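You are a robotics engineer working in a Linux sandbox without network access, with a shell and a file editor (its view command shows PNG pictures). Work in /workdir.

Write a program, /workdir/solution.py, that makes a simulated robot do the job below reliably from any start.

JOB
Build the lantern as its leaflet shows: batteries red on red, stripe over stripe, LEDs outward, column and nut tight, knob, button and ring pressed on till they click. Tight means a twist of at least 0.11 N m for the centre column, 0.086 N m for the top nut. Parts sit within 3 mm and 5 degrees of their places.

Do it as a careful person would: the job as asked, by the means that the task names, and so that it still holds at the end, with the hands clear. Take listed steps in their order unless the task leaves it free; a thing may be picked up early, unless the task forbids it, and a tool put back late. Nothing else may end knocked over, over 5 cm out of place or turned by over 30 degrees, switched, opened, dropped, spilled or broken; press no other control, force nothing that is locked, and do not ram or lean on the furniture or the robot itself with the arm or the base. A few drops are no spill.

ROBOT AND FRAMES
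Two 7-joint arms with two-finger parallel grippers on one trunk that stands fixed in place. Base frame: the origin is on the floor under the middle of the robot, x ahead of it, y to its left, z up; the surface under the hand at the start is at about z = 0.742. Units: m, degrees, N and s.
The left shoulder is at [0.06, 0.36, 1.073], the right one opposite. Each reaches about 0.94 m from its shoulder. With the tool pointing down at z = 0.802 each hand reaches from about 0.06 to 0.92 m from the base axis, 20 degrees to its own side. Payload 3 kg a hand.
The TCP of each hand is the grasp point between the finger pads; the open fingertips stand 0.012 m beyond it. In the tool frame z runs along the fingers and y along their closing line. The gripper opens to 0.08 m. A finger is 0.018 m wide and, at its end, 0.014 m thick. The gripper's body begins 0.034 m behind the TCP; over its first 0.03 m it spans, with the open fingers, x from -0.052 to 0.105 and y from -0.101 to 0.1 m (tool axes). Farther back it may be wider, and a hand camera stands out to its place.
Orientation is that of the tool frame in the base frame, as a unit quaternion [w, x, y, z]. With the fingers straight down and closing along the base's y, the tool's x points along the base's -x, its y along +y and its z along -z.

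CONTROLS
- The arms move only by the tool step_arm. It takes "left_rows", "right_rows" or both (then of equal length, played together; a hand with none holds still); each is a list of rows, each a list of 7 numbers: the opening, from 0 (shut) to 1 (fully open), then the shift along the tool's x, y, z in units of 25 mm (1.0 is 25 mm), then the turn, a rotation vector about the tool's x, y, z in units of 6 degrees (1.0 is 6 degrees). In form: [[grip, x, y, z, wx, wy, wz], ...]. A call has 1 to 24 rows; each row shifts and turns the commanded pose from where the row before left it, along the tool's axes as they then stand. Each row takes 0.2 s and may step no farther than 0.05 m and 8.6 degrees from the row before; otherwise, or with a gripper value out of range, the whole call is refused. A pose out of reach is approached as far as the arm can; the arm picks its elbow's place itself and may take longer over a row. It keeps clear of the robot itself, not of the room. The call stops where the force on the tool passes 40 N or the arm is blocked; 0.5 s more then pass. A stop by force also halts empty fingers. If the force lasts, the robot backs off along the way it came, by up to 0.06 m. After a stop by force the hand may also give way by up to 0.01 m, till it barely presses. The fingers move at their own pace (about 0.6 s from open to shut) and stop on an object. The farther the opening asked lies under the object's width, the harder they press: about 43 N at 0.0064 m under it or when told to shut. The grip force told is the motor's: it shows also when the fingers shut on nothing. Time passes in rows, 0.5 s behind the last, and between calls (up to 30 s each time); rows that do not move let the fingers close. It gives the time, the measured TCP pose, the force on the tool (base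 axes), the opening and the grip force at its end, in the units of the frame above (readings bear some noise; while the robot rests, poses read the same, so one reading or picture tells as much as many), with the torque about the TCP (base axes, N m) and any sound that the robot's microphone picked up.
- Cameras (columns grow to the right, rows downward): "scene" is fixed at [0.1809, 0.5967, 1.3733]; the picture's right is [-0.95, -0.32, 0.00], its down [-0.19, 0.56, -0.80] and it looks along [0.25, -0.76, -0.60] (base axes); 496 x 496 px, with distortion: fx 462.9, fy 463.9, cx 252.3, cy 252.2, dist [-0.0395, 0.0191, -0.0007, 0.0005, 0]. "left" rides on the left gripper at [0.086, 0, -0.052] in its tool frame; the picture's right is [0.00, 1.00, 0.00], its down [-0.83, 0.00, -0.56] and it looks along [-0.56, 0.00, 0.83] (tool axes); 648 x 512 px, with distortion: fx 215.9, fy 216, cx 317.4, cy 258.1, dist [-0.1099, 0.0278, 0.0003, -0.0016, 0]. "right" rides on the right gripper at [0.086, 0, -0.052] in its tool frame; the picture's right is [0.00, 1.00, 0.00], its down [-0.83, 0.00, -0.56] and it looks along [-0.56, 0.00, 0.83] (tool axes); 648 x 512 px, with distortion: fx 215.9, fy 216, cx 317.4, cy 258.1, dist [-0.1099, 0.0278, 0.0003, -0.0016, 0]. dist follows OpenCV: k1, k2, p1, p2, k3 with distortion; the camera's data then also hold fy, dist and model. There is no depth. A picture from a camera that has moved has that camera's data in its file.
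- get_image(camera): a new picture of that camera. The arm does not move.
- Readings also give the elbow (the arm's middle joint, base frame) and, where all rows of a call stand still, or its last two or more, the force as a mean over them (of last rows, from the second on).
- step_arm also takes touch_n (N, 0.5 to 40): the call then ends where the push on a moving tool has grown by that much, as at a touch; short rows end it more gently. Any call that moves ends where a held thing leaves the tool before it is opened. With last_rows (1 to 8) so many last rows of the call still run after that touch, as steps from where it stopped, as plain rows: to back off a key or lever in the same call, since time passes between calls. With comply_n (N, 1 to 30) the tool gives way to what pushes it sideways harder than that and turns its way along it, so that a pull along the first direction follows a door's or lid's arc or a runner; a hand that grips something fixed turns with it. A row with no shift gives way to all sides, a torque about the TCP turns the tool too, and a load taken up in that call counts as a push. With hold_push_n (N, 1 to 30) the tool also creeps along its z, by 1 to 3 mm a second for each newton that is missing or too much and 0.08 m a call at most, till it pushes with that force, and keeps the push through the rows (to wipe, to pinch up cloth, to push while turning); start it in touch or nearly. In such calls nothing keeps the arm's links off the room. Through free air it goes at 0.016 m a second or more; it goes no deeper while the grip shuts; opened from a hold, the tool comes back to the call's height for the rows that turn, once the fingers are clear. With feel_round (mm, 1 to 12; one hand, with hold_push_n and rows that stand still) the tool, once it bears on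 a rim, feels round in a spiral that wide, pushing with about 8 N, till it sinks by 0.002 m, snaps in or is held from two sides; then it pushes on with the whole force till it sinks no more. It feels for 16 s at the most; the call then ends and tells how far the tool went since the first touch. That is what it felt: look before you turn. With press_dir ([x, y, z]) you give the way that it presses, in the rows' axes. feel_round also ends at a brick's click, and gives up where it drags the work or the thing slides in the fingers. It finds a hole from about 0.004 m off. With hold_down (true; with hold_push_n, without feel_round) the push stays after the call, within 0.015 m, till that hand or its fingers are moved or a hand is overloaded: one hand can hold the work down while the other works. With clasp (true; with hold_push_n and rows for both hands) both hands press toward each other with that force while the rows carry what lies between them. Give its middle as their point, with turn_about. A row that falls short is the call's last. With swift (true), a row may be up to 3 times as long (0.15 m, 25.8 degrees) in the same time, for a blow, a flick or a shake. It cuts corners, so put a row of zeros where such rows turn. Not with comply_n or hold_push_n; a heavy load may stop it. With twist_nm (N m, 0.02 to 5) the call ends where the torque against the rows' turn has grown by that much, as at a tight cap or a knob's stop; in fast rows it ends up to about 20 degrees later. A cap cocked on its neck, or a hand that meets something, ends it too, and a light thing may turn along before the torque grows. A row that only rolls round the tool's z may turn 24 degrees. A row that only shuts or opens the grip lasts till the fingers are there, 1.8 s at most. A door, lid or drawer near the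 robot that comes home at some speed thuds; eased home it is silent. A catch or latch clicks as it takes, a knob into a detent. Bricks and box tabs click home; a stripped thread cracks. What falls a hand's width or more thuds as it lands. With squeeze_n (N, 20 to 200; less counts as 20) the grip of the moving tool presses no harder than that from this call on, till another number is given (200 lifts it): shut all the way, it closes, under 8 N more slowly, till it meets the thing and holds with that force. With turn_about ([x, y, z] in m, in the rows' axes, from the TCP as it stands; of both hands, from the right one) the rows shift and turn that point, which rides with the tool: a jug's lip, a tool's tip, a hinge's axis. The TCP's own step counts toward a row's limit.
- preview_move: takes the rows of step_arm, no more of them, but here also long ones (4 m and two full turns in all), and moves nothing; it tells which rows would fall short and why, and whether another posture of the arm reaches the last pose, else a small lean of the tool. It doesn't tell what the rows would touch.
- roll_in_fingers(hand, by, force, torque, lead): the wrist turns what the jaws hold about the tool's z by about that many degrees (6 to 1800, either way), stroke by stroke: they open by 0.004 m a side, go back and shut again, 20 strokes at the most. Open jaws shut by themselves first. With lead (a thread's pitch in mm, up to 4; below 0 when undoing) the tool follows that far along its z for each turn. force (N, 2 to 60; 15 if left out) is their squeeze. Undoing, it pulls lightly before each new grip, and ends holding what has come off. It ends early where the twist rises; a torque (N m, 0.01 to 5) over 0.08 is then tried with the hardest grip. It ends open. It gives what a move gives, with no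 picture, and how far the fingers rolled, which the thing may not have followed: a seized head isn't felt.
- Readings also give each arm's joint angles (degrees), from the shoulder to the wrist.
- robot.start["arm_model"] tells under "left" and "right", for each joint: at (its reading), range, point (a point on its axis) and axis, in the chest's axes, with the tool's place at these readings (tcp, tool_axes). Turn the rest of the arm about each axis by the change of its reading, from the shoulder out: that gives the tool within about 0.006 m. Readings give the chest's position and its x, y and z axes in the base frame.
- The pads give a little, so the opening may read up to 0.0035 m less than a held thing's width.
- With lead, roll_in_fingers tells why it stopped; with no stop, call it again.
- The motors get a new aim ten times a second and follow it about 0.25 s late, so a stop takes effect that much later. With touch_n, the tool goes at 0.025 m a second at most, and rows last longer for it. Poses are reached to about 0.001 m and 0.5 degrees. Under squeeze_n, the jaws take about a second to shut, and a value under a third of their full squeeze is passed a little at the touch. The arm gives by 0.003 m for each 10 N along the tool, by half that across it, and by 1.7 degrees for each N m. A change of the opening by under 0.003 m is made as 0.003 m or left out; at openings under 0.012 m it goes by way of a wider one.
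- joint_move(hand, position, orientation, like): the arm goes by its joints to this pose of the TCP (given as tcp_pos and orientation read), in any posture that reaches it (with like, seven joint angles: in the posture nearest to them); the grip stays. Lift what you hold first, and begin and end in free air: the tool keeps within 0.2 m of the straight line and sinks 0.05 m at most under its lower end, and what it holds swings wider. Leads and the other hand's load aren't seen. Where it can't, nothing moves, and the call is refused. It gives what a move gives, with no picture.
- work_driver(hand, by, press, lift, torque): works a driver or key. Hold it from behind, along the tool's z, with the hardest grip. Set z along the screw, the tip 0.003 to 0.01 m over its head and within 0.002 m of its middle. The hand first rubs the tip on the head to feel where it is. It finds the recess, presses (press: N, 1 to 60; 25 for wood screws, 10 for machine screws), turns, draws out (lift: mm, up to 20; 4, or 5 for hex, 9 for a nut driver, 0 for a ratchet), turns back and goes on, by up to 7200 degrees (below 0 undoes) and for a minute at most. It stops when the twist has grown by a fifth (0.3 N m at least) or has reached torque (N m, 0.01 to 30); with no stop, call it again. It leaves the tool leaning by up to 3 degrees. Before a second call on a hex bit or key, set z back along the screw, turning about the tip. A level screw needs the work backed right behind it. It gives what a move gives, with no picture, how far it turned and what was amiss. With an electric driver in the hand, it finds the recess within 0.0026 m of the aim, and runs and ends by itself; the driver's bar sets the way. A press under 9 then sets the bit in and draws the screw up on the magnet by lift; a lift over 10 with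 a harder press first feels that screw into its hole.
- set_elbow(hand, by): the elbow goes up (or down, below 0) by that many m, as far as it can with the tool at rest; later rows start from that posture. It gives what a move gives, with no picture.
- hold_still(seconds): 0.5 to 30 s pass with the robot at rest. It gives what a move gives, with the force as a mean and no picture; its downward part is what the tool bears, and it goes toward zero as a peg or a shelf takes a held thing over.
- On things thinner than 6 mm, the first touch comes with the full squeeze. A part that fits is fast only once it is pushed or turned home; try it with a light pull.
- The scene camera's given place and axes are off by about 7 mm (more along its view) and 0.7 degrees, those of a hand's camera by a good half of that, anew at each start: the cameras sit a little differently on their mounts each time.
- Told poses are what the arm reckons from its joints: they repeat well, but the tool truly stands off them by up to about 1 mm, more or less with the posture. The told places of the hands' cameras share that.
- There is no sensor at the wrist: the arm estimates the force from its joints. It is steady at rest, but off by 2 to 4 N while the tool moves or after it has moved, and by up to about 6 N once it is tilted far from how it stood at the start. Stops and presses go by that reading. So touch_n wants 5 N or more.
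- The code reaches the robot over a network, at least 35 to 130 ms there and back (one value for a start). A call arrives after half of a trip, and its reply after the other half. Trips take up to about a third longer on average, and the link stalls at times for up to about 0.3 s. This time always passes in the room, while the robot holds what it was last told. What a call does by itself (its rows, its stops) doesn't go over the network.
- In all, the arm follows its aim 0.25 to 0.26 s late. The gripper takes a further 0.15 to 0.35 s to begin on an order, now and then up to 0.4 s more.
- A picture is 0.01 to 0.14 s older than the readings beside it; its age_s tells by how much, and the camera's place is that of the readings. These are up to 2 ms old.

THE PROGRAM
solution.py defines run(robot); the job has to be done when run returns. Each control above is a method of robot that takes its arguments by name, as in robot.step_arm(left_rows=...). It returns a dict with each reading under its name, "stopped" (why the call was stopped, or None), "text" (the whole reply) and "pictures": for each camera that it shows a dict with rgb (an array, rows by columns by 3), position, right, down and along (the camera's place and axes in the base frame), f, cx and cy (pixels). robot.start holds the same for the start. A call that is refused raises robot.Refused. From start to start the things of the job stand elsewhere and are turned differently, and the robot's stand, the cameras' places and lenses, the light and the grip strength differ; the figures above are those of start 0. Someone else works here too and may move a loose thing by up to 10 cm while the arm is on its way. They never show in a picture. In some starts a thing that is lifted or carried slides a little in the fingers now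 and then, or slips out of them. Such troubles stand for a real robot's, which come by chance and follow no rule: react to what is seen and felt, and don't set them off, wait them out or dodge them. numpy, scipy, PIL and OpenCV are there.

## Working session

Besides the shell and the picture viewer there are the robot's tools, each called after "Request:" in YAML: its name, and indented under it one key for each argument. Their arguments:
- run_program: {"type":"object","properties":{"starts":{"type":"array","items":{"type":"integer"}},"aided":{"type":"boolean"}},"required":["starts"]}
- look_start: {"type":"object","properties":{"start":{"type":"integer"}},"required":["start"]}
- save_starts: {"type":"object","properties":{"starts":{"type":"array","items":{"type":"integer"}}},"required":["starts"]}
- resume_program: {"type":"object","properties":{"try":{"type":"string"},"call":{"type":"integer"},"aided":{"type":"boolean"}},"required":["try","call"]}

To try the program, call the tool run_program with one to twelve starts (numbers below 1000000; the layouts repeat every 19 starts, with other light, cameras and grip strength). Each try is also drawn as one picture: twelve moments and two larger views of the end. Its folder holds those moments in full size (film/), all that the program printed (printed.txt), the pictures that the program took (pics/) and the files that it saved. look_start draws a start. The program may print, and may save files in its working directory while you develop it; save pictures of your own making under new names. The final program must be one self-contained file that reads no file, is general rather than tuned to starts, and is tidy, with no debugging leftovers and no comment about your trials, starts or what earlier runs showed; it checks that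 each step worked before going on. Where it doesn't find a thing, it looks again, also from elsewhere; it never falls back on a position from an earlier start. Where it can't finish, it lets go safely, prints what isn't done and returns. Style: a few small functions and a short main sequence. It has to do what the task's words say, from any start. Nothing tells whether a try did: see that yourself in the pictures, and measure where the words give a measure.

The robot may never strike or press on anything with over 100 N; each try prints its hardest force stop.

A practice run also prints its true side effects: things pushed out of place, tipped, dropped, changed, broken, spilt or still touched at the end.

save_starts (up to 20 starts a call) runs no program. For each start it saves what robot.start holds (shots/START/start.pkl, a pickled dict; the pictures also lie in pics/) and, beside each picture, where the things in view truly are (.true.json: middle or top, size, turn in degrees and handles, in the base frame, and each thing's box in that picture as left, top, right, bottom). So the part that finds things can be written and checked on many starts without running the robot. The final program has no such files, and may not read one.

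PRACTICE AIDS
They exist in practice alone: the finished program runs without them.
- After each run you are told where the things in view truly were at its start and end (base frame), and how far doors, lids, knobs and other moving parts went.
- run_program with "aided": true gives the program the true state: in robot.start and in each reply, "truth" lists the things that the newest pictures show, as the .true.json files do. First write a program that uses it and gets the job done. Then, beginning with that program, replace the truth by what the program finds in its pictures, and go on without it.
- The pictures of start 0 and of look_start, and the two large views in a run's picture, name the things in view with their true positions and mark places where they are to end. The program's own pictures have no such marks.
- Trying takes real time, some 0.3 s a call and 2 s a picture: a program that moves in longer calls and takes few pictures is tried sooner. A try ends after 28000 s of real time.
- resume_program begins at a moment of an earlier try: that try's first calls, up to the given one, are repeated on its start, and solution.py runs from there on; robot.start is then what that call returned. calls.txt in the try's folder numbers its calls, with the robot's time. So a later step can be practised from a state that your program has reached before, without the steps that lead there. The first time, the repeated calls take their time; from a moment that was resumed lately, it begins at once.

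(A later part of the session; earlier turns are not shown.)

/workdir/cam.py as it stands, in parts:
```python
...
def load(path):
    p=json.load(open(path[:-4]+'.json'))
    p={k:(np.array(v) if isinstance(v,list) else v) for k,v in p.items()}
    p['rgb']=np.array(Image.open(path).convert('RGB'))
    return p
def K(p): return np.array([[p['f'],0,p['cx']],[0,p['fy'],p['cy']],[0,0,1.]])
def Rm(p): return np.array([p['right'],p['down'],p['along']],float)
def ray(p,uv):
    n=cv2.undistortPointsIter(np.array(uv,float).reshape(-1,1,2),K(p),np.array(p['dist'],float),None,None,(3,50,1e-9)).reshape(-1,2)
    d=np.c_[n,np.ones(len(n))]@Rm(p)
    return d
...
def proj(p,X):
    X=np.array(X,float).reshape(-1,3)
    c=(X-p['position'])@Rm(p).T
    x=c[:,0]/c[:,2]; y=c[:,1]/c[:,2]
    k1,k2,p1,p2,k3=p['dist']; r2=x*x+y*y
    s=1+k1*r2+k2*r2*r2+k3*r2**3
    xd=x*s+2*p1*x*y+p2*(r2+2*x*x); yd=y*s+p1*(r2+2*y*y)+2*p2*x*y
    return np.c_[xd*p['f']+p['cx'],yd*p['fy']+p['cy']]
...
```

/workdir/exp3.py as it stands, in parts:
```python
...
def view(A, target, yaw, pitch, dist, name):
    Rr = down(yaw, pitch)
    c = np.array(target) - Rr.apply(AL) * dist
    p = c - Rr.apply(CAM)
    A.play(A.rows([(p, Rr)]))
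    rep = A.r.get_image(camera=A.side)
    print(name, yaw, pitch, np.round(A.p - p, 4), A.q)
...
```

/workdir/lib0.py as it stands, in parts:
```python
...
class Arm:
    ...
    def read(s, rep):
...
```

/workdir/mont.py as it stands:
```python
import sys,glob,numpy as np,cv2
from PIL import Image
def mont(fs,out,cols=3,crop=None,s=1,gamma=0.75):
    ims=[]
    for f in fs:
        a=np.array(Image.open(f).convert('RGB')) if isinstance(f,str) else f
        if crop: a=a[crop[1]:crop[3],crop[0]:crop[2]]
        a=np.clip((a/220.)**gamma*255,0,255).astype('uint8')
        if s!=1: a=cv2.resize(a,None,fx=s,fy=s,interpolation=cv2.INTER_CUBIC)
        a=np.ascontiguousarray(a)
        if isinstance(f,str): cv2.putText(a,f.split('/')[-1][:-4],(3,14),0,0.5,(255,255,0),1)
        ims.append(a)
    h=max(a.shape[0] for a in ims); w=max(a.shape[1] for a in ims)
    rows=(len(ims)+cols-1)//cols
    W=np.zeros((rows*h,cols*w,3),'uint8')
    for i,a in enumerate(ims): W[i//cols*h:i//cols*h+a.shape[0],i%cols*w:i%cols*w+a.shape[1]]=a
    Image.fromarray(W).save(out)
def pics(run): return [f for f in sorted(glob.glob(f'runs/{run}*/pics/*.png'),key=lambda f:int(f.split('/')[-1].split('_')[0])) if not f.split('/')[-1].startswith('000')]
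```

View /workdir/tmp/a.png

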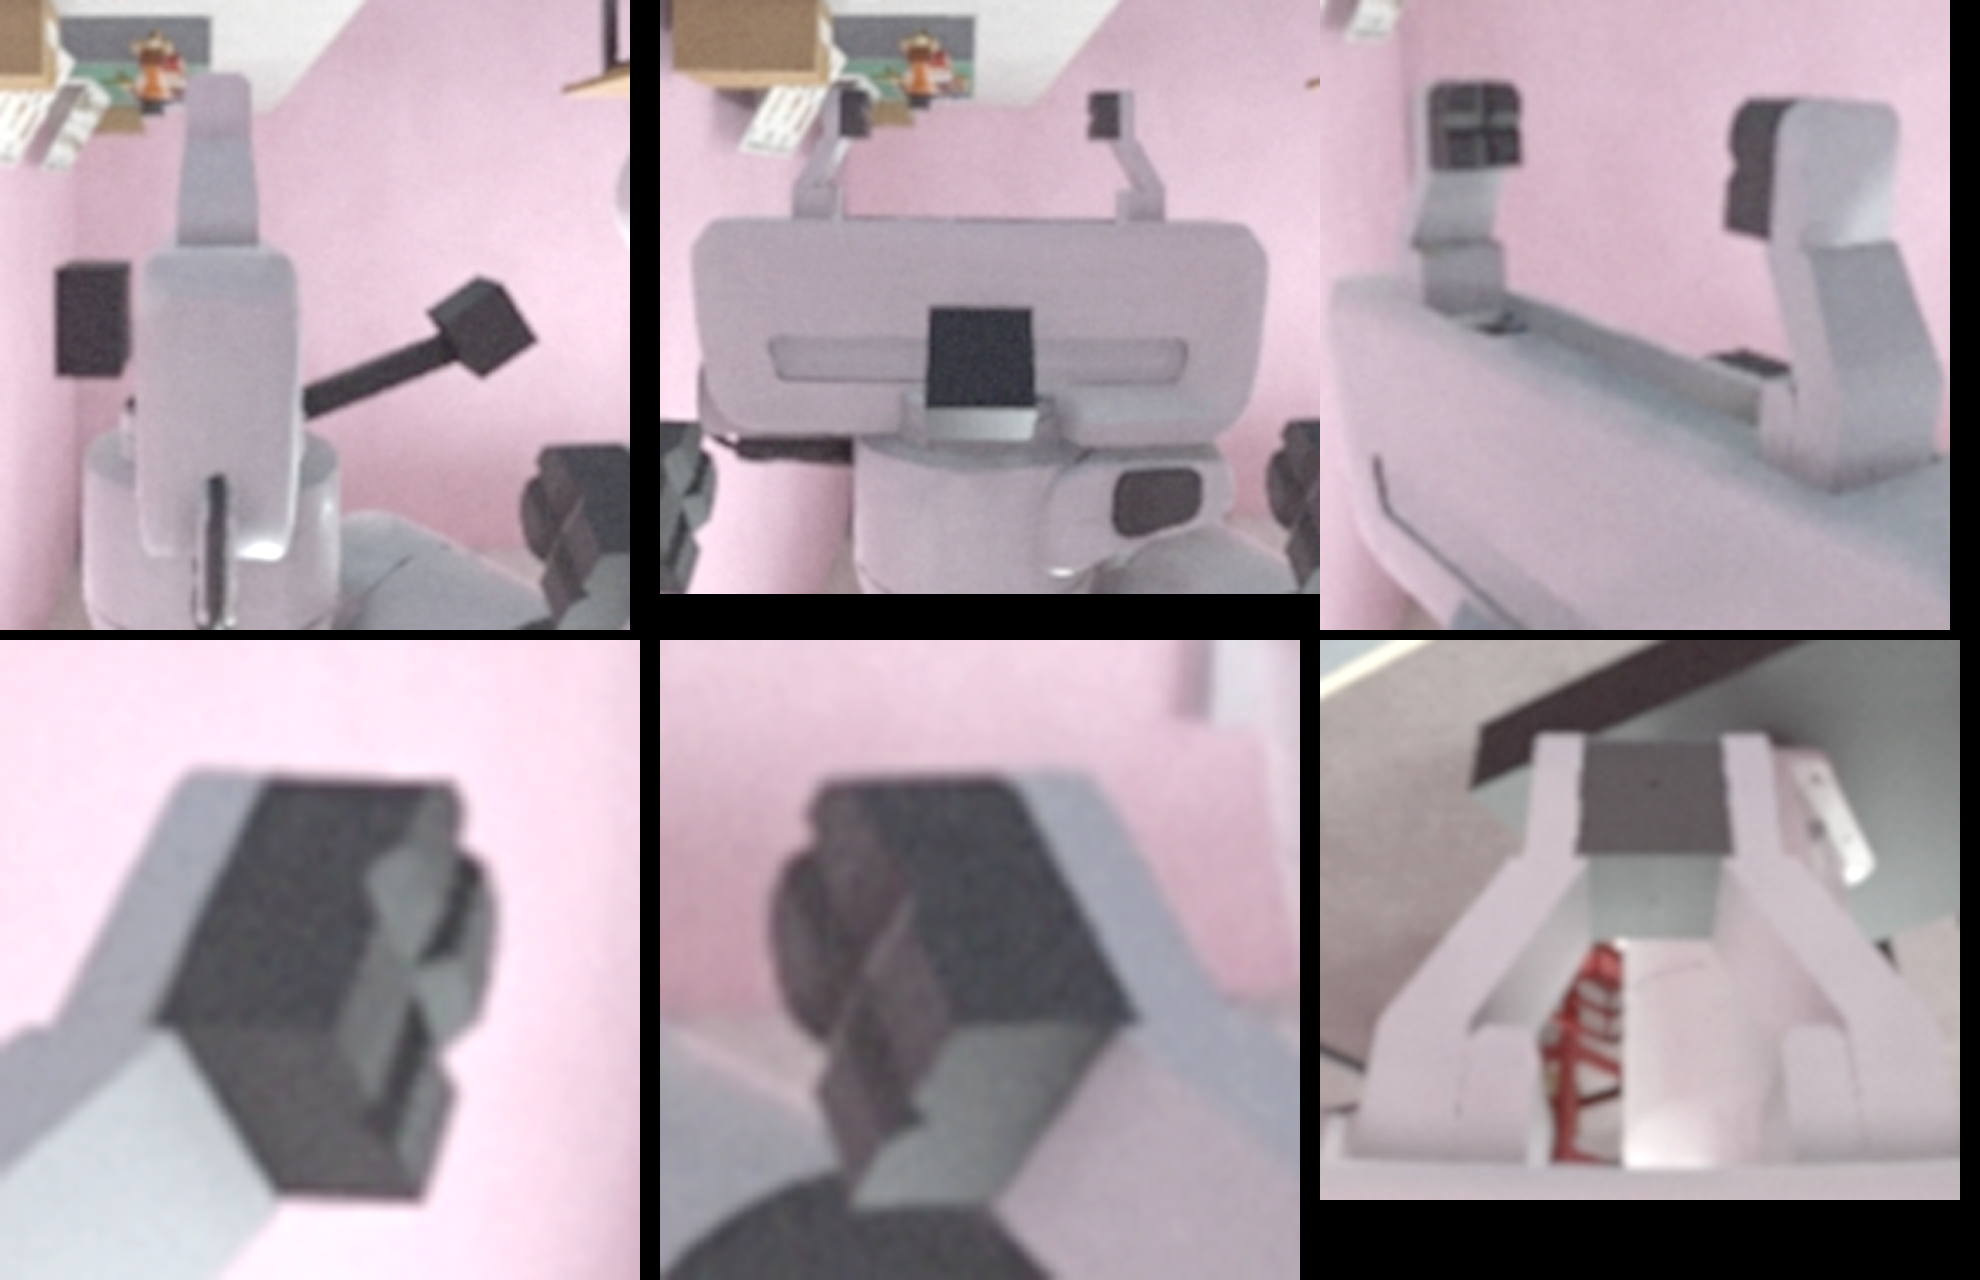

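```bash
cd /workdir; cat > ba.py <<'EOF'
from cam import *
from mont import pics
import sys
from scipy.spatial.transform import Rotation as Rot
from scipy.optimize import least_squares
from scipy.sparse import lil_matrix
def corrected(p,m,d=None):
    q=dict(p); R=Rm(p).T
    U,_,Vt=np.linalg.svd(R); R=U@Vt
    pos=p['position']+R@m[:3]; R=R@Rot.from_rotvec(m[3:]).as_matrix()
    if d is not None:
        pos=pos+d[:3]; R=Rot.from_rotvec(d[3:]).as_matrix()@R
    q['position']=pos; q['right'],q['down'],q['along']=R.T
    return q
def feats(p):
    g=cv2.cvtColor(p['rgb'],cv2.COLOR_RGB2GRAY)
    m=np.full(g.shape,255,'uint8'); m[430:]=0
    cv2.fillPoly(m,[np.array([[190,312],[255,312],[255,390],[190,450],[85,450]]),np.array([[455,312],[390,312],[390,390],[455,450],[570,450]])],0)
    k,d=cv2.SIFT_create(contrastThreshold=0.015,enable_precise_upscale=True).detectAndCompute(g,m)
    return np.array([a.pt for a in k]),d
def run(fs):
    P=[load(f) for f in fs]; F=[feats(p) for p in P]
    side=np.array([0 if 'left' in f else 1 for f in fs])
    M=[]
    for i in range(len(P)):
        for j in range(i):
            b=P[i]['position']-P[j]['position']
            if not 0.03<np.linalg.norm(b)<0.3: continue
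            ms=cv2.BFMatcher().knnMatch(F[i][1],F[j][1],k=2)
            ms=[(a.queryIdx,a.trainIdx) for a,c in ms if a.distance<0.7*c.distance]
            if len(ms)<8: continue
            a=F[i][0][[m[0] for m in ms]]; c=F[j][0][[m[1] for m in ms]]
            M.append((i,j,a,c))
    def nrm(p,uv): 
        d=ray(p,uv)@Rm(p).T; return d/np.linalg.norm(d,axis=1)[:,None]
    M=[(i,j,nrm(P[i],a),nrm(P[j],c)) for i,j,a,c in M]
    def res(x,M,free):
        Q=[corrected(p,x[6*s:6*s+6],x[12+6*k:18+6*k] if free else None) for k,(p,s) in enumerate(zip(P,side))]
        out=[]
        for i,j,a,c in M:
            a=a@Rm(Q[i]); c=c@Rm(Q[j]); b=Q[i]['position']-Q[j]['position']; b/=np.linalg.norm(b)
            na=np.cross(b,a); nc=np.cross(b,c)
            out.append((na*c).sum(1)/np.sqrt((na**2).sum(1)+(nc**2).sum(1))*216/0.4)
        return out
    x=np.zeros(12+6*len(P))
    M=[(i,j,a[abs(r)<30],c[abs(r)<30]) for (i,j,a,c),r in zip(M,res(x,M,0))]
    print(len(M),sum(len(m[2]) for m in M))
    sig=np.r_[[.004]*3,[.007]*3,[.004]*3,[.007]*3,np.tile([.0005]*3+[.0015]*3,len(P))]
    def rob(r,s): return np.sign(r)*s*np.sqrt(np.log1p((r/s)**2))
    for s in (8,2):
        x[:12]=least_squares(lambda y:np.r_[rob(np.concatenate(res(y,M,0)),s),y/sig[:12]],x[:12],x_scale=sig[:12]).x
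    print('mount',np.round(x[:12].reshape(2,6)*[1e3,1e3,1e3,57.3,57.3,57.3],2),np.median(abs(np.concatenate(res(x,M,0))))*0.4)
    x=least_squares(lambda y:np.r_[rob(np.concatenate(res(y,M,1)),1.5),y/sig],x,x_scale=sig,max_nfev=8).x
    print(np.round(x.reshape(-1,6)*[1e3,1e3,1e3,57.3,57.3,57.3],2),np.median(abs(np.concatenate(res(x,M,1))))*0.4)
    return {f:corrected(p,x[6*s:6*s+6],x[12+6*k:18+6*k]) for k,(f,p,s) in enumerate(zip(fs,P,side))},x
if __name__=='__main__':
    Q,x=run(pics(sys.argv[1]))
    pickle.dump((Q,x),open(f'tmp/ba{sys.argv[1]}.pkl','wb'))
EOF
time python3 ba.py 004
python3 -c "
import pickle,numpy as np
from scipy.spatial.transform import Rotation as Rot
o=[];rr=[]
for s in range(19):
    d=pickle.load(open(f'shots/{s}/start.pkl','rb'))
    for h in ('left','right'):
        a=d['arm_model'][h]; R=np.array(a['tool_axes']).T; p=d['pictures'][h]
        o.append(R.T@(p['position']-np.array(a['tcp'])-[0,0,1.073])); rr.append(R.T@np.array([p['right'],p['down'],p['along']]).T)
print(np.mean(o,0),np.std(o,0)); print(np.mean(rr,0),np.std(rr,0))
print([ (p['f'],p['cx'],p['cy'],list(p['dist'])) for s in (0,1,2) for p in [pickle.load(open(f'shots/{s}/start.pkl','rb'))['pictures']['left']]])
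"
```

```text
172 2101
mount [[-2.49 -1.   -2.75 -0.01 -0.08 -0.21]
 [-3.75 -0.45  4.15 -0.32 -0.18 -0.25]] 0.3161352279206482
[[-2.25 -0.66 -2.99  0.05 -0.08 -0.23]
 [-3.86 -0.4   4.23 -0.27 -0.18 -0.19]
 [-0.54  0.34  0.54 -0.01 -0.01  0.01]
 [ 0.14 -0.02  0.22  0.05 -0.    0.04]
 [-0.08  0.03  0.08 -0.05 -0.05 -0.04]
 [-0.12 -0.38 -0.01 -0.04 -0.03  0.01]
 [ 0.14  0.22  0.17  0.13 -0.01  0.03]
 [ 0.1   0.26  0.03 -0.04 -0.02  0.04]
 [-0.28 -0.25  0.04 -0.01 -0.07  0.05]
 [-0.15 -0.26  0.16  0.04 -0.01 -0.1 ]
 [ 0.33 -0.35 -0.03 -0.04  0.06  0.02]
 [-0.19  0.24 -0.09  0.07 -0.06 -0.03]
 [-0.2  -0.04  0.01 -0.   -0.01  0.01]
 [ 0.39 -0.11 -0.4  -0.04  0.05 -0.01]
 [ 0.3  -0.04  0.    0.    0.03  0.01]
 [-0.05  0.12 -0.21 -0.03  0.03  0.05]
 [-0.07 -0.07  0.49 -0.05 -0.02 -0.06]
 [-0.14  0.07 -0.39 -0.04 -0.08 -0.03]
 [-0.01  0.61  0.29 -0.06  0.04  0.02]
 [ 0.16  0.28 -0.17  0.01  0.07  0.02]
 [ 0.36 -0.61  0.1   0.06  0.05 -0.03]
 [-0.14 -0.23 -0.41 -0.09 -0.02 -0.01]
 [-0.02 -0.04  0.02  0.01 -0.04  0.02]
 [ 0.16 -0.06  0.19  0.03 -0.06 -0.03]
 [ 0.19  0.05 -0.13 -0.03  0.03  0.02]
 [ 0.15  0.18  0.24 -0.03 -0.03 -0.06]
 [-0.13 -0.1  -0.2   0.06  0.03  0.03]
 [ 0.29 -0.05 -0.02  0.   -0.02 -0.  ]
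 [-0.05 -0.05  0.02 -0.06  0.03  0.03]
 [-0.3   0.17 -0.06  0.03  0.04 -0.03]
 [-0.22 -0.07  0.23  0.07  0.03 -0.01]
 [ 0.16 -0.09 -0.43 -0.01  0.02 -0.01]
 [-0.18  0.24 -0.29  0.03  0.    0.06]] 0.23806917300804678
[ 8.63847108e-02 -8.30189474e-05 -5.11468629e-02] [0.00041609 0.00038378 0.00031653]
[[-2.44709211e-04 -8.26970090e-01 -5.62233784e-01]
 [ 1.00000170e+00 -3.94806842e-04  1.60852368e-04]
 [-3.49929211e-04 -5.62236184e-01  8.26976750e-01]] [[8.13901422e-04 4.12872377e-04 6.11165199e-04]
 [2.45110520e-06 1.01355138e-03 7.03342979e-04]
 [9.51969901e-04 6.11175636e-04 4.19614192e-04]]
[(215.9, 317.4, 258.1, [np.float64(-0.1099), np.float64(0.0278), np.float64(0.0003), np.float64(-0.0016), np.float64(0.0)]), (215.9, 317.4, 258.1, [np.float64(-0.1099), np.float64(0.0278), np.float64(0.0003), np.float64(-0.0016), np.float64(0.0)]), (215.9, 317.4, 258.1, [np.float64(-0.1099), np.float64(0.0278), np.float64(0.0003), np.float64(-0.0016), np.float64(0.0)])]
real	0m20.699s
user	0m24.786s
sys	0m0.385s
```

```bash
cd /workdir; cat > ortho.py <<'EOF'
from cam import *
from mont import mont
def ortho(p,o,ex,ey,half=(0.06,0.06),res=0.0002,grid=0.01):
    ex=np.array(ex,float);ey=np.array(ey,float)
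    xs=np.arange(-half[0],half[0],res); ys=np.arange(half[1],-half[1],-res)
    X=np.array(o)+xs[None,:,None]*ex+ys[:,None,None]*ey
    uv=proj(p,X).reshape(len(ys),len(xs),2).astype('float32')
    im=cv2.remap(p['rgb'],uv[...,0],uv[...,1],cv2.INTER_CUBIC)
    im=np.clip((im/220.)**0.7*255,0,255).astype('uint8')
    if grid:
        for gx in np.arange(-20,21)*grid:
            for gy in np.arange(-20,21)*grid:
                c=(int(round((gx+half[0])/res)),int(round((half[1]-gy)/res)))
                cv2.circle(im,c,2 if gx==0 or gy==0 else 1,(255,0,255),-1)
    return im
def ax(yaw):
    c,s=np.cos(np.radians(yaw)),np.sin(np.radians(yaw)); return np.array([c,s,0]),np.array([-s,c,0])
EOF
python3 -c "
from ortho import *
Q,x=pickle.load(open('tmp/ba004.pkl','rb')); Q={k.split('/')[-1][:3]:v for k,v in Q.items()}
ex,ey=ax(22); ims=[]
ims.append(ortho(Q['004'],[0.55,-0.152,0.762],ex,ey))
ims.append(ortho(Q['011'],[0.55,-0.152,0.762],ex,ey))
ims.append(ortho(Q['004'],[0.55,-0.152,0.752],ex,ey))
ex,ey=ax(37)
ims.append(ortho(Q['057'],[0.337,0.119,0.794],ex,ey))
ims.append(ortho(Q['066'],[0.337,0.119,0.794],ex,ey))
ims.append(ortho(Q['062'],[0.337,0.119,0.794],ex,ey))
mont(ims,'tmp/a.png',3,None,1,1)
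"

```

```text
(no output)
```

View /workdir/tmp/a.png

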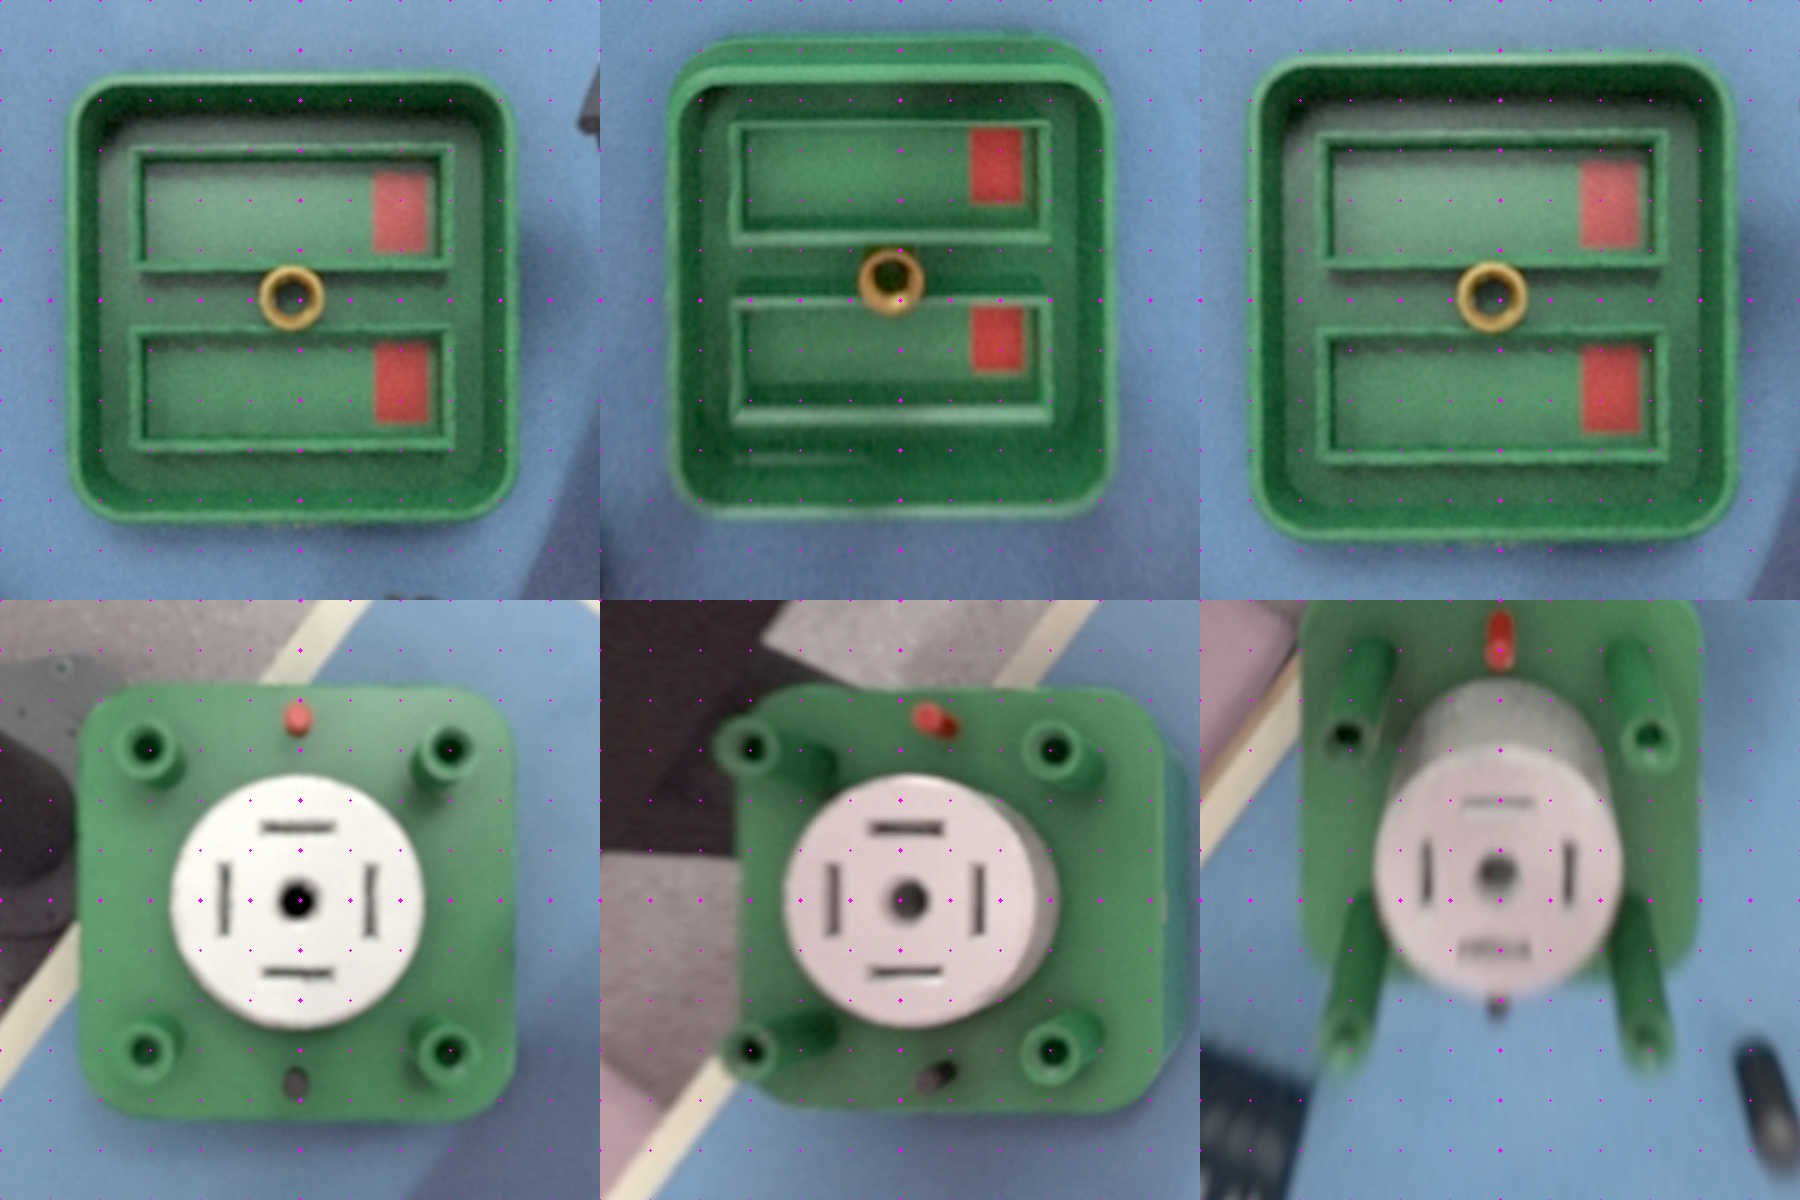

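```bash
cd /workdir; python3 -c "
from mont import *
mont([np.array(Image.open(f'shots/{s}/pics/000_right.png'))[:340,90:580] for s in range(19)],'tmp/a.png',4,None,1,1)
"

```

```text
(no output)
```

View /workdir/tmp/a.png

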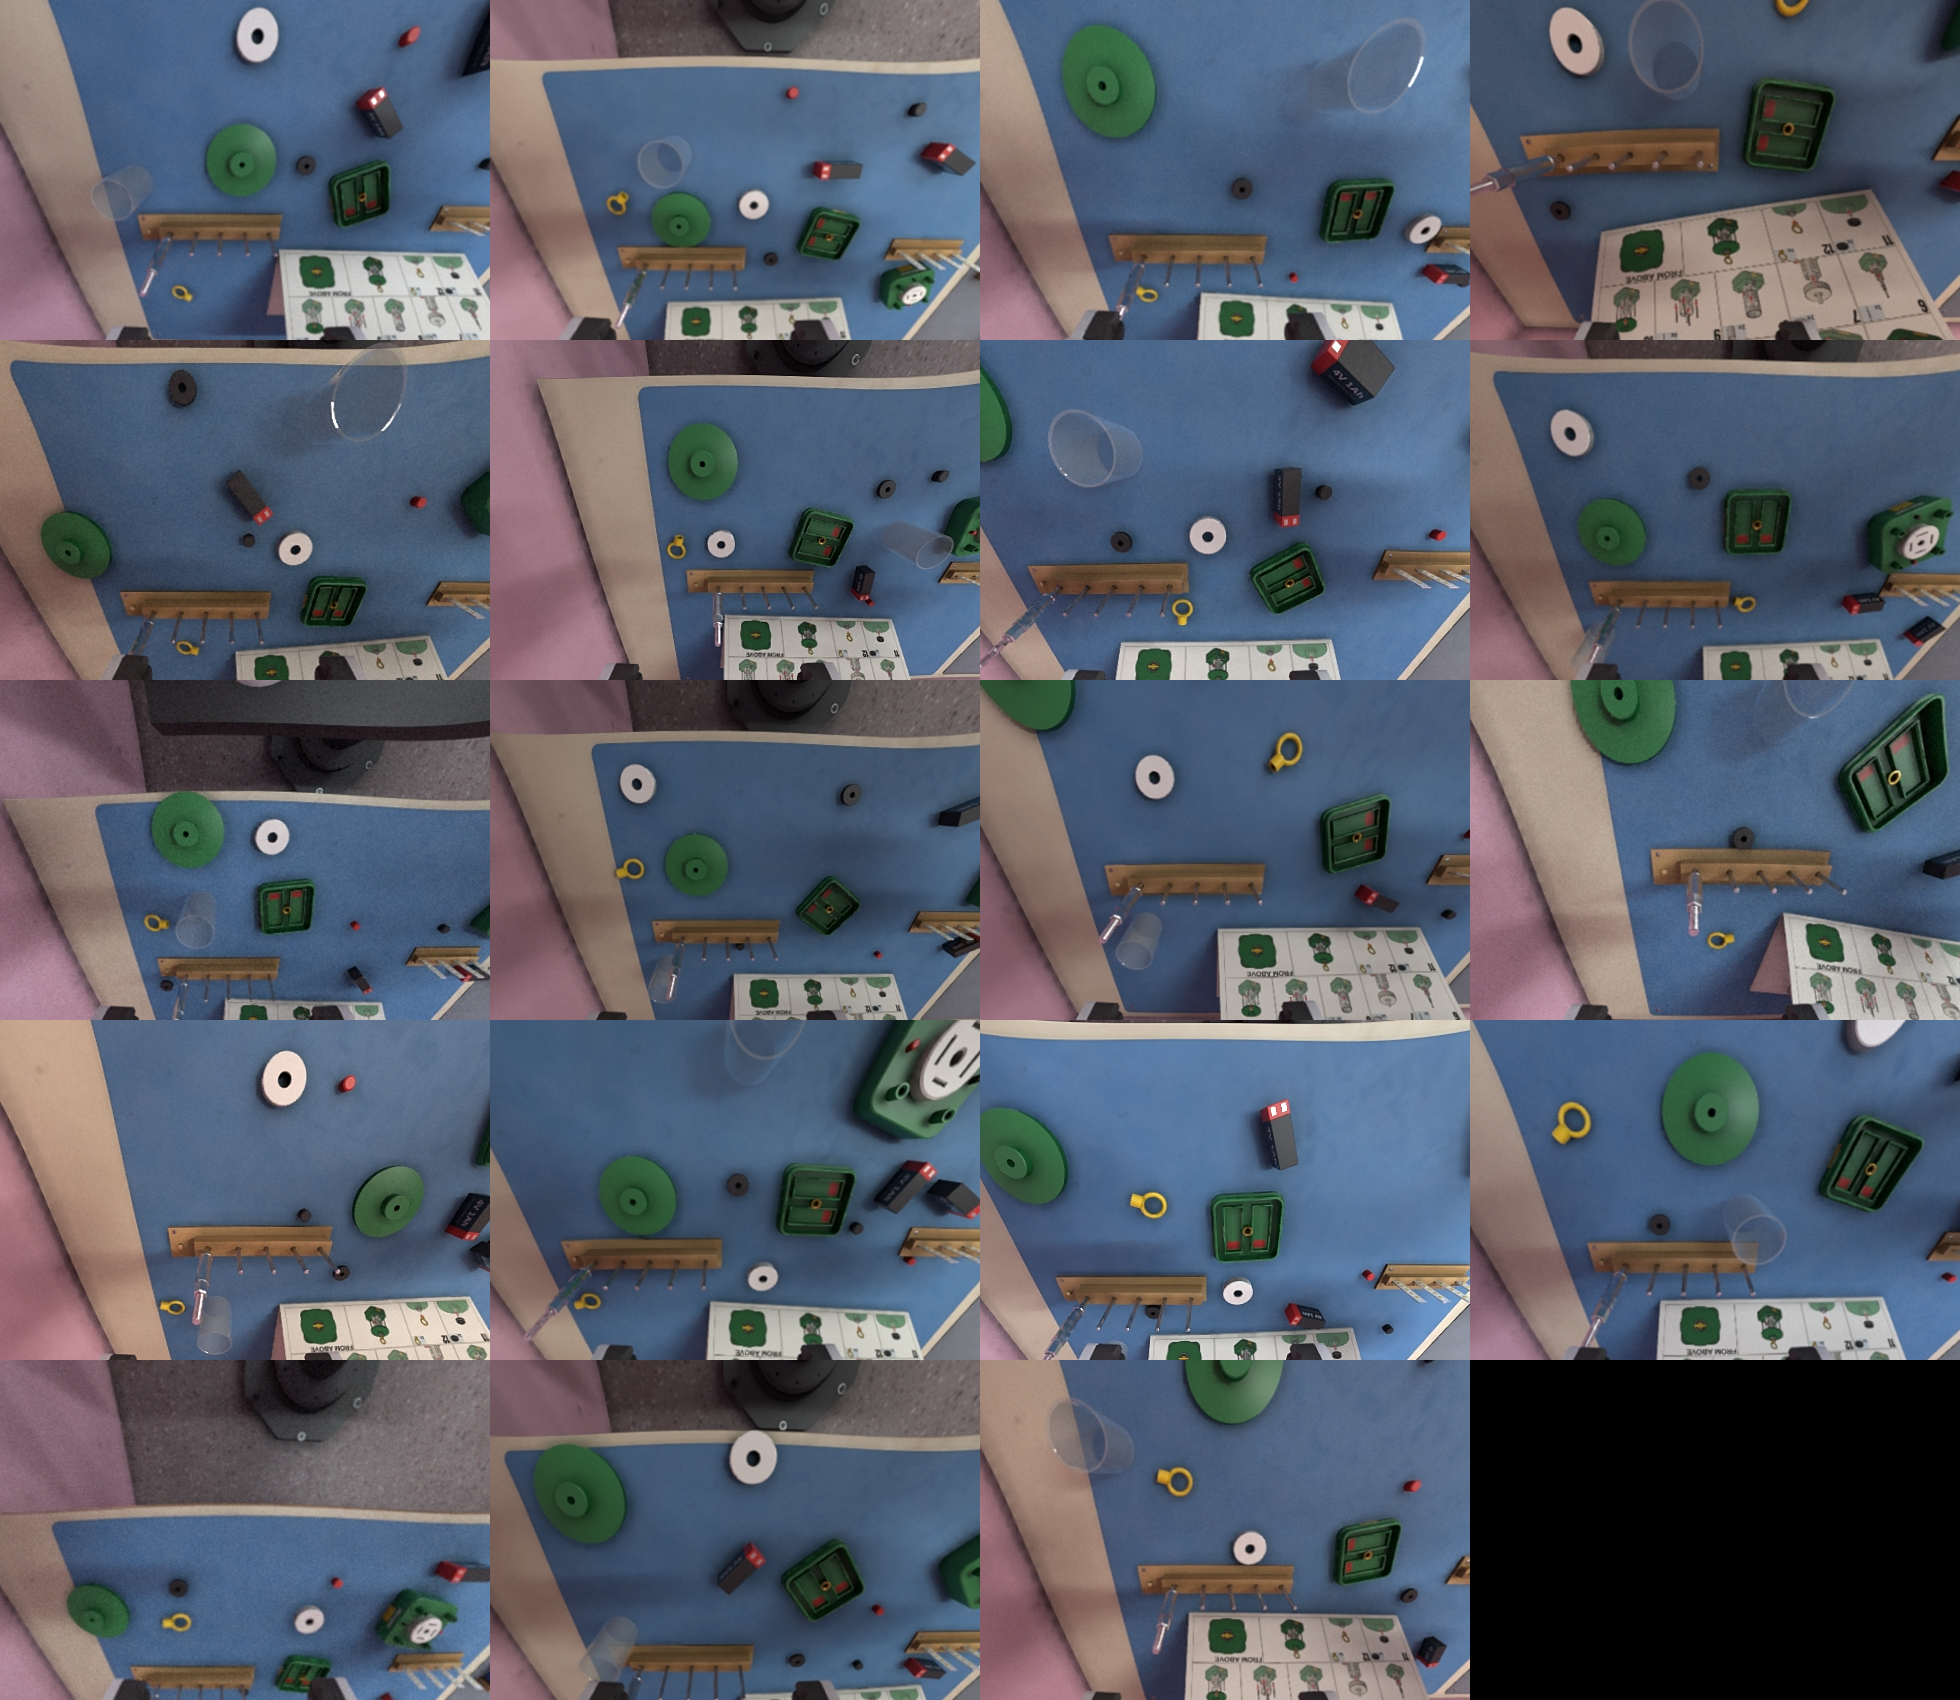

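```bash
mkdir -p /workdir/src; cd /workdir; cat > src/a_geom.py <<'EOF'
import time

import cv2
import numpy as np
from scipy import ndimage
from scipy.spatial.transform import Rotation

MM = 0.001


# ---------------------------------------------------------------- frames

def frame(pos=(0, 0, 0), yaw=0.0, pitch=0.0, roll=0.0):
    """A 4 x 4 pose; the turns (degrees) are about z, then the new y, then the new x."""
    T = np.eye(4)
    T[:3, :3] = Rotation.from_euler("ZYX", [yaw, pitch, roll], degrees=True).as_matrix()
    T[:3, 3] = pos
    return T


def twist(x):
    """The pose for a small shift x[:3] and a rotation vector x[3:]."""
    T = np.eye(4)
    T[:3, :3] = cv2.Rodrigues(np.array(x[3:6], float))[0]
    T[:3, 3] = x[:3]
    return T


def inv(T):
    return np.linalg.inv(T)


def apply(T, points):
    return np.asarray(points) @ T[:3, :3].T + T[:3, 3]


def moved(T, shift):
    """T, shifted along the base axes."""
    T = T.copy()
    T[:3, 3] += shift
    return T


def raised(T, height):
    return moved(T, (0, 0, height))


def yaw_of(T):
    return np.degrees(np.arctan2(T[1, 0], T[0, 0]))


def tilt_of(T):
    return np.degrees(np.arccos(np.clip(T[2, 2], -1, 1)))


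def wrap(angle, period=360.0):
    return (angle + period / 2) % period - period / 2


def norm(v):
    return np.linalg.norm(v, axis=-1)

EOF
cat > src/b_vision.py <<'EOF'

# ---------------------------------------------------------------- pictures and outline fitting

CAMERA = frame((0.0864, 0, -0.0512), 0, -34.21) @ frame(yaw=90)
LIGHT, DARK = np.array([.8, .2, 0]), np.array([-.3, -.3, -.4])
GREEN, RED, WARM = np.array([0, 1., -1.]), np.array([1., -1., 0]), np.array([1., 0, -1.])


class View:
    """One picture, freed of lens distortion, with the tool pose at which it was taken."""

    def __init__(self, picture, mount):
        self.K = np.array([[picture["f"], 0, picture["cx"]], [0, picture["fy"], picture["cy"]], [0, 0, 1]])
        size = picture["rgb"].shape[1::-1]
        maps = cv2.initUndistortRectifyMap(self.K, np.array(picture["dist"], float), None, self.K, size, cv2.CV_32FC1)
        self.rgb = cv2.remap(picture["rgb"].astype(np.float32), *maps, cv2.INTER_CUBIC)
        told = np.eye(4)
        told[:3, :3] = Rotation.from_matrix(np.array([picture[k] for k in ("right", "down", "along")]).T).as_matrix()
        told[:3, 3] = picture["position"]
        self.tool = told @ inv(CAMERA)
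        self.mount = mount

    @property
    def camera(self):
        return self.tool @ self.mount

    def pixels(self, points):
        """Pixels of points that are given in the camera's frame."""
        return points[..., :2] / np.maximum(points[..., 2:], 1e-4) * self.K.diagonal()[:2] + self.K[:2, 2]

    def project(self, points):
        return self.pixels(apply(inv(self.camera), points))

    def sample(self, uv):
        uv = uv.astype(np.float32)
        return cv2.remap(self.rgb, uv[..., 0], uv[..., 1], cv2.INTER_CUBIC)


def cylinder(radius, z0, z1=None, x=0.0, y=0.0):
    """Corner points of an upright cylinder, or of a disc; sizes in mm."""
    a = np.linspace(0, 2 * np.pi, 40, endpoint=False)
    rims = [np.c_[x + radius * np.cos(a), y + radius * np.sin(a), np.full(40, z)] for z in (z0, z1) if z is not None]
    return np.vstack(rims) * MM


def block(sx, sy, z0, z1=None, x=0.0, y=0.0, corner=0.0):
    """Corner points of a block with rounded upright edges, or of a flat patch; sizes in mm."""
    a = np.radians(np.concatenate([90 * k + np.linspace(0, 90, 7 if corner else 1) for k in range(4)]))
    signs = np.repeat([[1, 1], [-1, 1], [-1, -1], [1, -1]], len(a) // 4, axis=0)
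    xy = signs * [sx / 2 - corner, sy / 2 - corner] + corner * np.c_[np.cos(a), np.sin(a)] + [x, y]
    return np.vstack([np.c_[xy, np.full(len(xy), z)] for z in (z0, z1) if z is not None]) * MM


def outline(view, corners, to_camera, spacing=2.0):
    """Points along the outline of a convex piece, their pixels, and the outward normals there."""
    uv = view.pixels(apply(to_camera, corners))
    a = cv2.convexHull(uv.astype(np.float32), returnPoints=False).ravel()
    b = np.roll(a, -1)
    length = norm(uv[b] - uv[a]) + 1e-9
    ends = np.cumsum(length)
    count = int(np.clip(ends[-1] / spacing, 12, 250))
    at = (np.arange(count) + 0.5) * ends[-1] / count
    k = np.searchsorted(ends, at)
    t = ((ends[k] - at) / length[k])[:, None]
    points = t * corners[a[k]] + (1 - t) * corners[b[k]]
    along = (uv[b[k]] - uv[a[k]]) / length[k, None]
    return points, view.pixels(apply(to_camera, points)), np.c_[along[:, 1], -along[:, 0]]


def find_edges(view, pieces, to_camera, reach):
    """Looks across each outline for the step in its colour: model points, edge pixels, normals, step sizes."""
    steps = np.arange(-reach - 1.5, reach + 1.51, 0.5)
    found = []
    for corners, colour in pieces:
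        points, uv, normal = outline(view, corners, to_camera)
        profile = view.sample(uv[:, None] + steps[None, :, None] * normal[:, None])
        slope = -ndimage.gaussian_filter1d(profile, 1.5, axis=1, order=1, mode="nearest") * 2
        slope = slope @ colour if colour is not None else norm(slope)
        k = np.argmax(slope[:, 2:-2] * (1 - 0.4 * (steps[2:-2] / (reach + 1)) ** 2), axis=1) + 2
        rows = np.arange(len(k))
        k = k - 1 + np.argmax([slope[rows, k + d] for d in (-1, 0, 1)], axis=0)
        before, peak, after = (slope[rows, k + d] for d in (-1, 0, 1))
        offset = steps[k] + 0.25 * (before - after) / np.minimum(before - 2 * peak + after, -1e-6)
        strength = np.where((peak >= before) & (peak >= after), peak, 0)
        found.append((points, uv + np.clip(offset, -99, 99)[:, None] * normal, normal, strength))
    return [np.concatenate(column) for column in zip(*found)]


def fit(views, pieces, to_camera, spread, reaches=(8, 4, 2.5, 2), weakest=2.5):
    """Fits the parameters of to_camera(view, x), starting from zero, so that outlines lie on edges.

    Returns them with the share of the outline that is matched.
    """
    spread = np.array(spread, float)
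    x = np.zeros(len(spread))
    for reach in reaches:
        edges = [find_edges(v, pieces, to_camera(v, x * spread), reach) for v in views]
        trust = np.clip(np.concatenate([e[3] for e in edges]) / weakest - 0.5, 0, 1.5) / 1.5

        def misfit(x):
            return np.concatenate([((v.pixels(apply(to_camera(v, x * spread), p)) - uv) * n).sum(1)
                                   for v, (p, uv, n, _) in zip(views, edges)])

        r = misfit(x)
        J = np.array([(misfit(x + 0.01 * e) - r) / 0.01 for e in np.eye(len(x))]).T
        step = np.zeros(len(x))
        for scale in np.geomspace(reach, max(reach / 4, 0.5), 6):
            weight = trust / (1 + ((r + J @ step) / scale) ** 2) ** 2
            step = -np.linalg.solve(J.T @ (J * weight[:, None]) + np.eye(len(x)), J.T @ (weight * r) + x)
        x = x + step
    return x * spread, float(np.mean(trust * (np.abs(misfit(x)) < 1.2)))

EOF
cat > dev.py <<'EOF'
import glob, json, pickle, sys
from PIL import Image
for _f in sorted(glob.glob('/workdir/src/[a-y]_*.py')):
    exec(compile(open(_f).read(), _f, 'exec'))
from mont import mont, pics
from cam import load
def draw(view, pieces, to_cam, half=110, s=4, centre=None, edges=True):
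    allp=np.vstack([p for p,_ in pieces])
    uv=view.pixels(apply(to_cam,allp)); c=(uv.min(0)+uv.max(0))/2 if centre is None else np.array(centre)
    M=np.array([[s,0,s*(half-c[0])],[0,s,s*(half-c[1])]],float)
    im=cv2.warpAffine(view.rgb,M,(int(2*half*s),int(2*half*s)),flags=cv2.INTER_CUBIC)
    im=np.clip((np.clip(im,0,255)/230.)**0.7*255,0,255).astype('uint8')
    for corners,col in pieces:
        p,uv,n=outline(view,corners,to_cam)
        for a in uv@M[:,:2].T+M[:,2]:
            if np.all(abs(a)<5000): cv2.circle(im,tuple(int(round(v)) for v in a),1,(255,0,255),-1)
    return im
EOF
cat > meas1.py <<'EOF'
from dev import *
from scipy.optimize import least_squares
Q,xm=pickle.load(open('tmp/ba004.pkl','rb'))
V={k.split('/')[-1][:3]:View(v,CAMERA) for k,v in Q.items()}
def measure(views,model,p0,pose0,sp=0.0004,name='',free=None):
    # p: dict of params (mm); per view shift with prior
    keys=list(p0) if free is None else free
    def unpack(x):
        p=dict(p0); p.update({k:p0[k]+v for k,v in zip(keys,x)})
        T=pose0@frame((x[len(keys)]*MM,x[len(keys)+1]*MM,0),x[len(keys)+2])
        return p,T,x[len(keys)+3:].reshape(-1,3)*MM
    x=np.zeros(len(keys)+3+3*len(views))
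    for reach in (6,4,3,2,2):
        p,T,d=unpack(x); E=[]
        for v,dd in zip(views,d):
            tc=inv(v.camera)@moved(T,dd)
            for i,(corners,col) in enumerate(model(p)):
                pts,uv,n,st=find_edges(v,[(corners,col)],tc,reach)
                # barycentric: nearest two corners approximated by affine map
                A=np.c_[corners*1000,np.ones(len(corners))]
                W=np.c_[pts*1000,np.ones(len(pts))]@np.linalg.pinv(A)
                E.append((v,i,W,uv,n,np.clip(st/2.5-.5,0,1.5)/1.5))
        def res(x):
            p,T,d=unpack(x); m=model(p); D=dict(zip(views,d)); out=[]
            for v,i,W,uv,n,t in E:
                r=((v.pixels(apply(inv(v.camera)@moved(T,D[v]),W@m[i][0]))-uv)*n).sum(1)
                s=max(reach/4,0.5)
                out.append(t*np.sign(r)*s*np.sqrt(np.log1p((r/s)**2)))
            return np.r_[np.concatenate(out),d.ravel()/sp*2,x[:len(keys)+3]/5]
        x=least_squares(res,x,max_nfev=10).x
    p,T,d=unpack(x)
    print(name,{k:round(float(v),2) for k,v in p.items()},np.round(T[:3,3],4),round(yaw_of(T),2),np.round(d*1000,1).tolist())
    return [draw(v,model(p),inv(v.camera)@moved(T,dd),100,3) for v,dd in zip(views,d)]
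if __name__=='__main__':
    def deck(p):
        o=[(cylinder(p['R'],p['zb'],p['zw']),LIGHT),(cylinder(p['h'],p['zw']),DARK),(block(p['W'],p['W'],0,p['zb'],corner=p['c']),GREEN)]
        for s in (1,-1):
            o+=[(block(p['sl'],p['sw'],p['zw'],y=s*p['sr']),DARK),(block(p['sw'],p['sl'],p['zw'],x=s*p['sr']),DARK)]
            for t in (1,-1): o+=[(cylinder(p['hr'],p['zs'],x=s*p['s'],y=t*p['s']),DARK)]
        o+=[(cylinder(p['r'],p['zb'],p['zr'],y=p['ry']),RED)]
        return o
    ims=measure([V[k] for k in ('057','059','062','064','066')],deck,dict(R=25,zb=38,zw=50,h=4,W=100,c=14,sl=14.6,sw=2.2,sr=14.5,hr=3.3,zs=52,s=30,r=3,zr=48,ry=36),frame((0.337,0.119,0.742),37))
    def base(p):
        o=[(np.vstack([block(p['W'],p['W'],0,p['z1'],corner=p['c']),block(p['W2'],p['W2'],p['z2'],corner=p['c2'])]),GREEN),(cylinder(p['R'],p['zi']),RED),(cylinder(p['r'],p['zi']),DARK)]
        for s in (1,-1): o+=[(block(p['a'],p['b'],p['zf'],x=p['x'],y=s*p['y']),RED)]
        return o
    ims+=measure([V[k] for k in ('004','006','009','011','014')],base,dict(W=100,z1=10,c=14,W2=92,z2=20,c2=11,R=6.3,r=4,zi=16,a=12,b=18,zf=4,x=25,y=19),frame((0.549,-0.152,0.742),22))
    mont(ims,'tmp/a.png',4,None,0.8,1)
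EOF
time python3 meas1.py
```

```text
 {'R': 25.65, 'zb': 34.62, 'zw': 48.88, 'h': 4.04, 'W': 98.58, 'c': 14.97, 'sl': 14.69, 'sw': 2.4, 'sr': 14.87, 'hr': 2.96, 'zs': 50.26, 's': 30.71, 'r': 2.73, 'zr': 43.31, 'ry': 39.61} [0.3365 0.1187 0.742 ] 36.69 [[0.1, -0.0, 0.2], [-0.2, 0.0, -0.0], [-0.0, -0.1, -0.2], [0.1, 0.3, 0.0], [-0.0, -0.2, -0.1]]
 {'W': 98.2, 'z1': 10.49, 'c': 15.24, 'W2': 91.14, 'z2': 18.08, 'c2': 11.6, 'R': 6.86, 'r': 4.61, 'zi': 14.41, 'a': 12.02, 'b': 17.86, 'zf': 3.81, 'x': 24.73, 'y': 19.31} [ 0.5486 -0.1523  0.742 ] 22.3 [[-0.4, 0.4, -0.0], [0.2, 0.0, -0.2], [0.3, -0.3, 0.1], [-0.0, -0.3, 0.1], [-0.1, 0.1, -0.1]]
real	0m6.809s
user	0m11.291s
sys	0m0.293s
```

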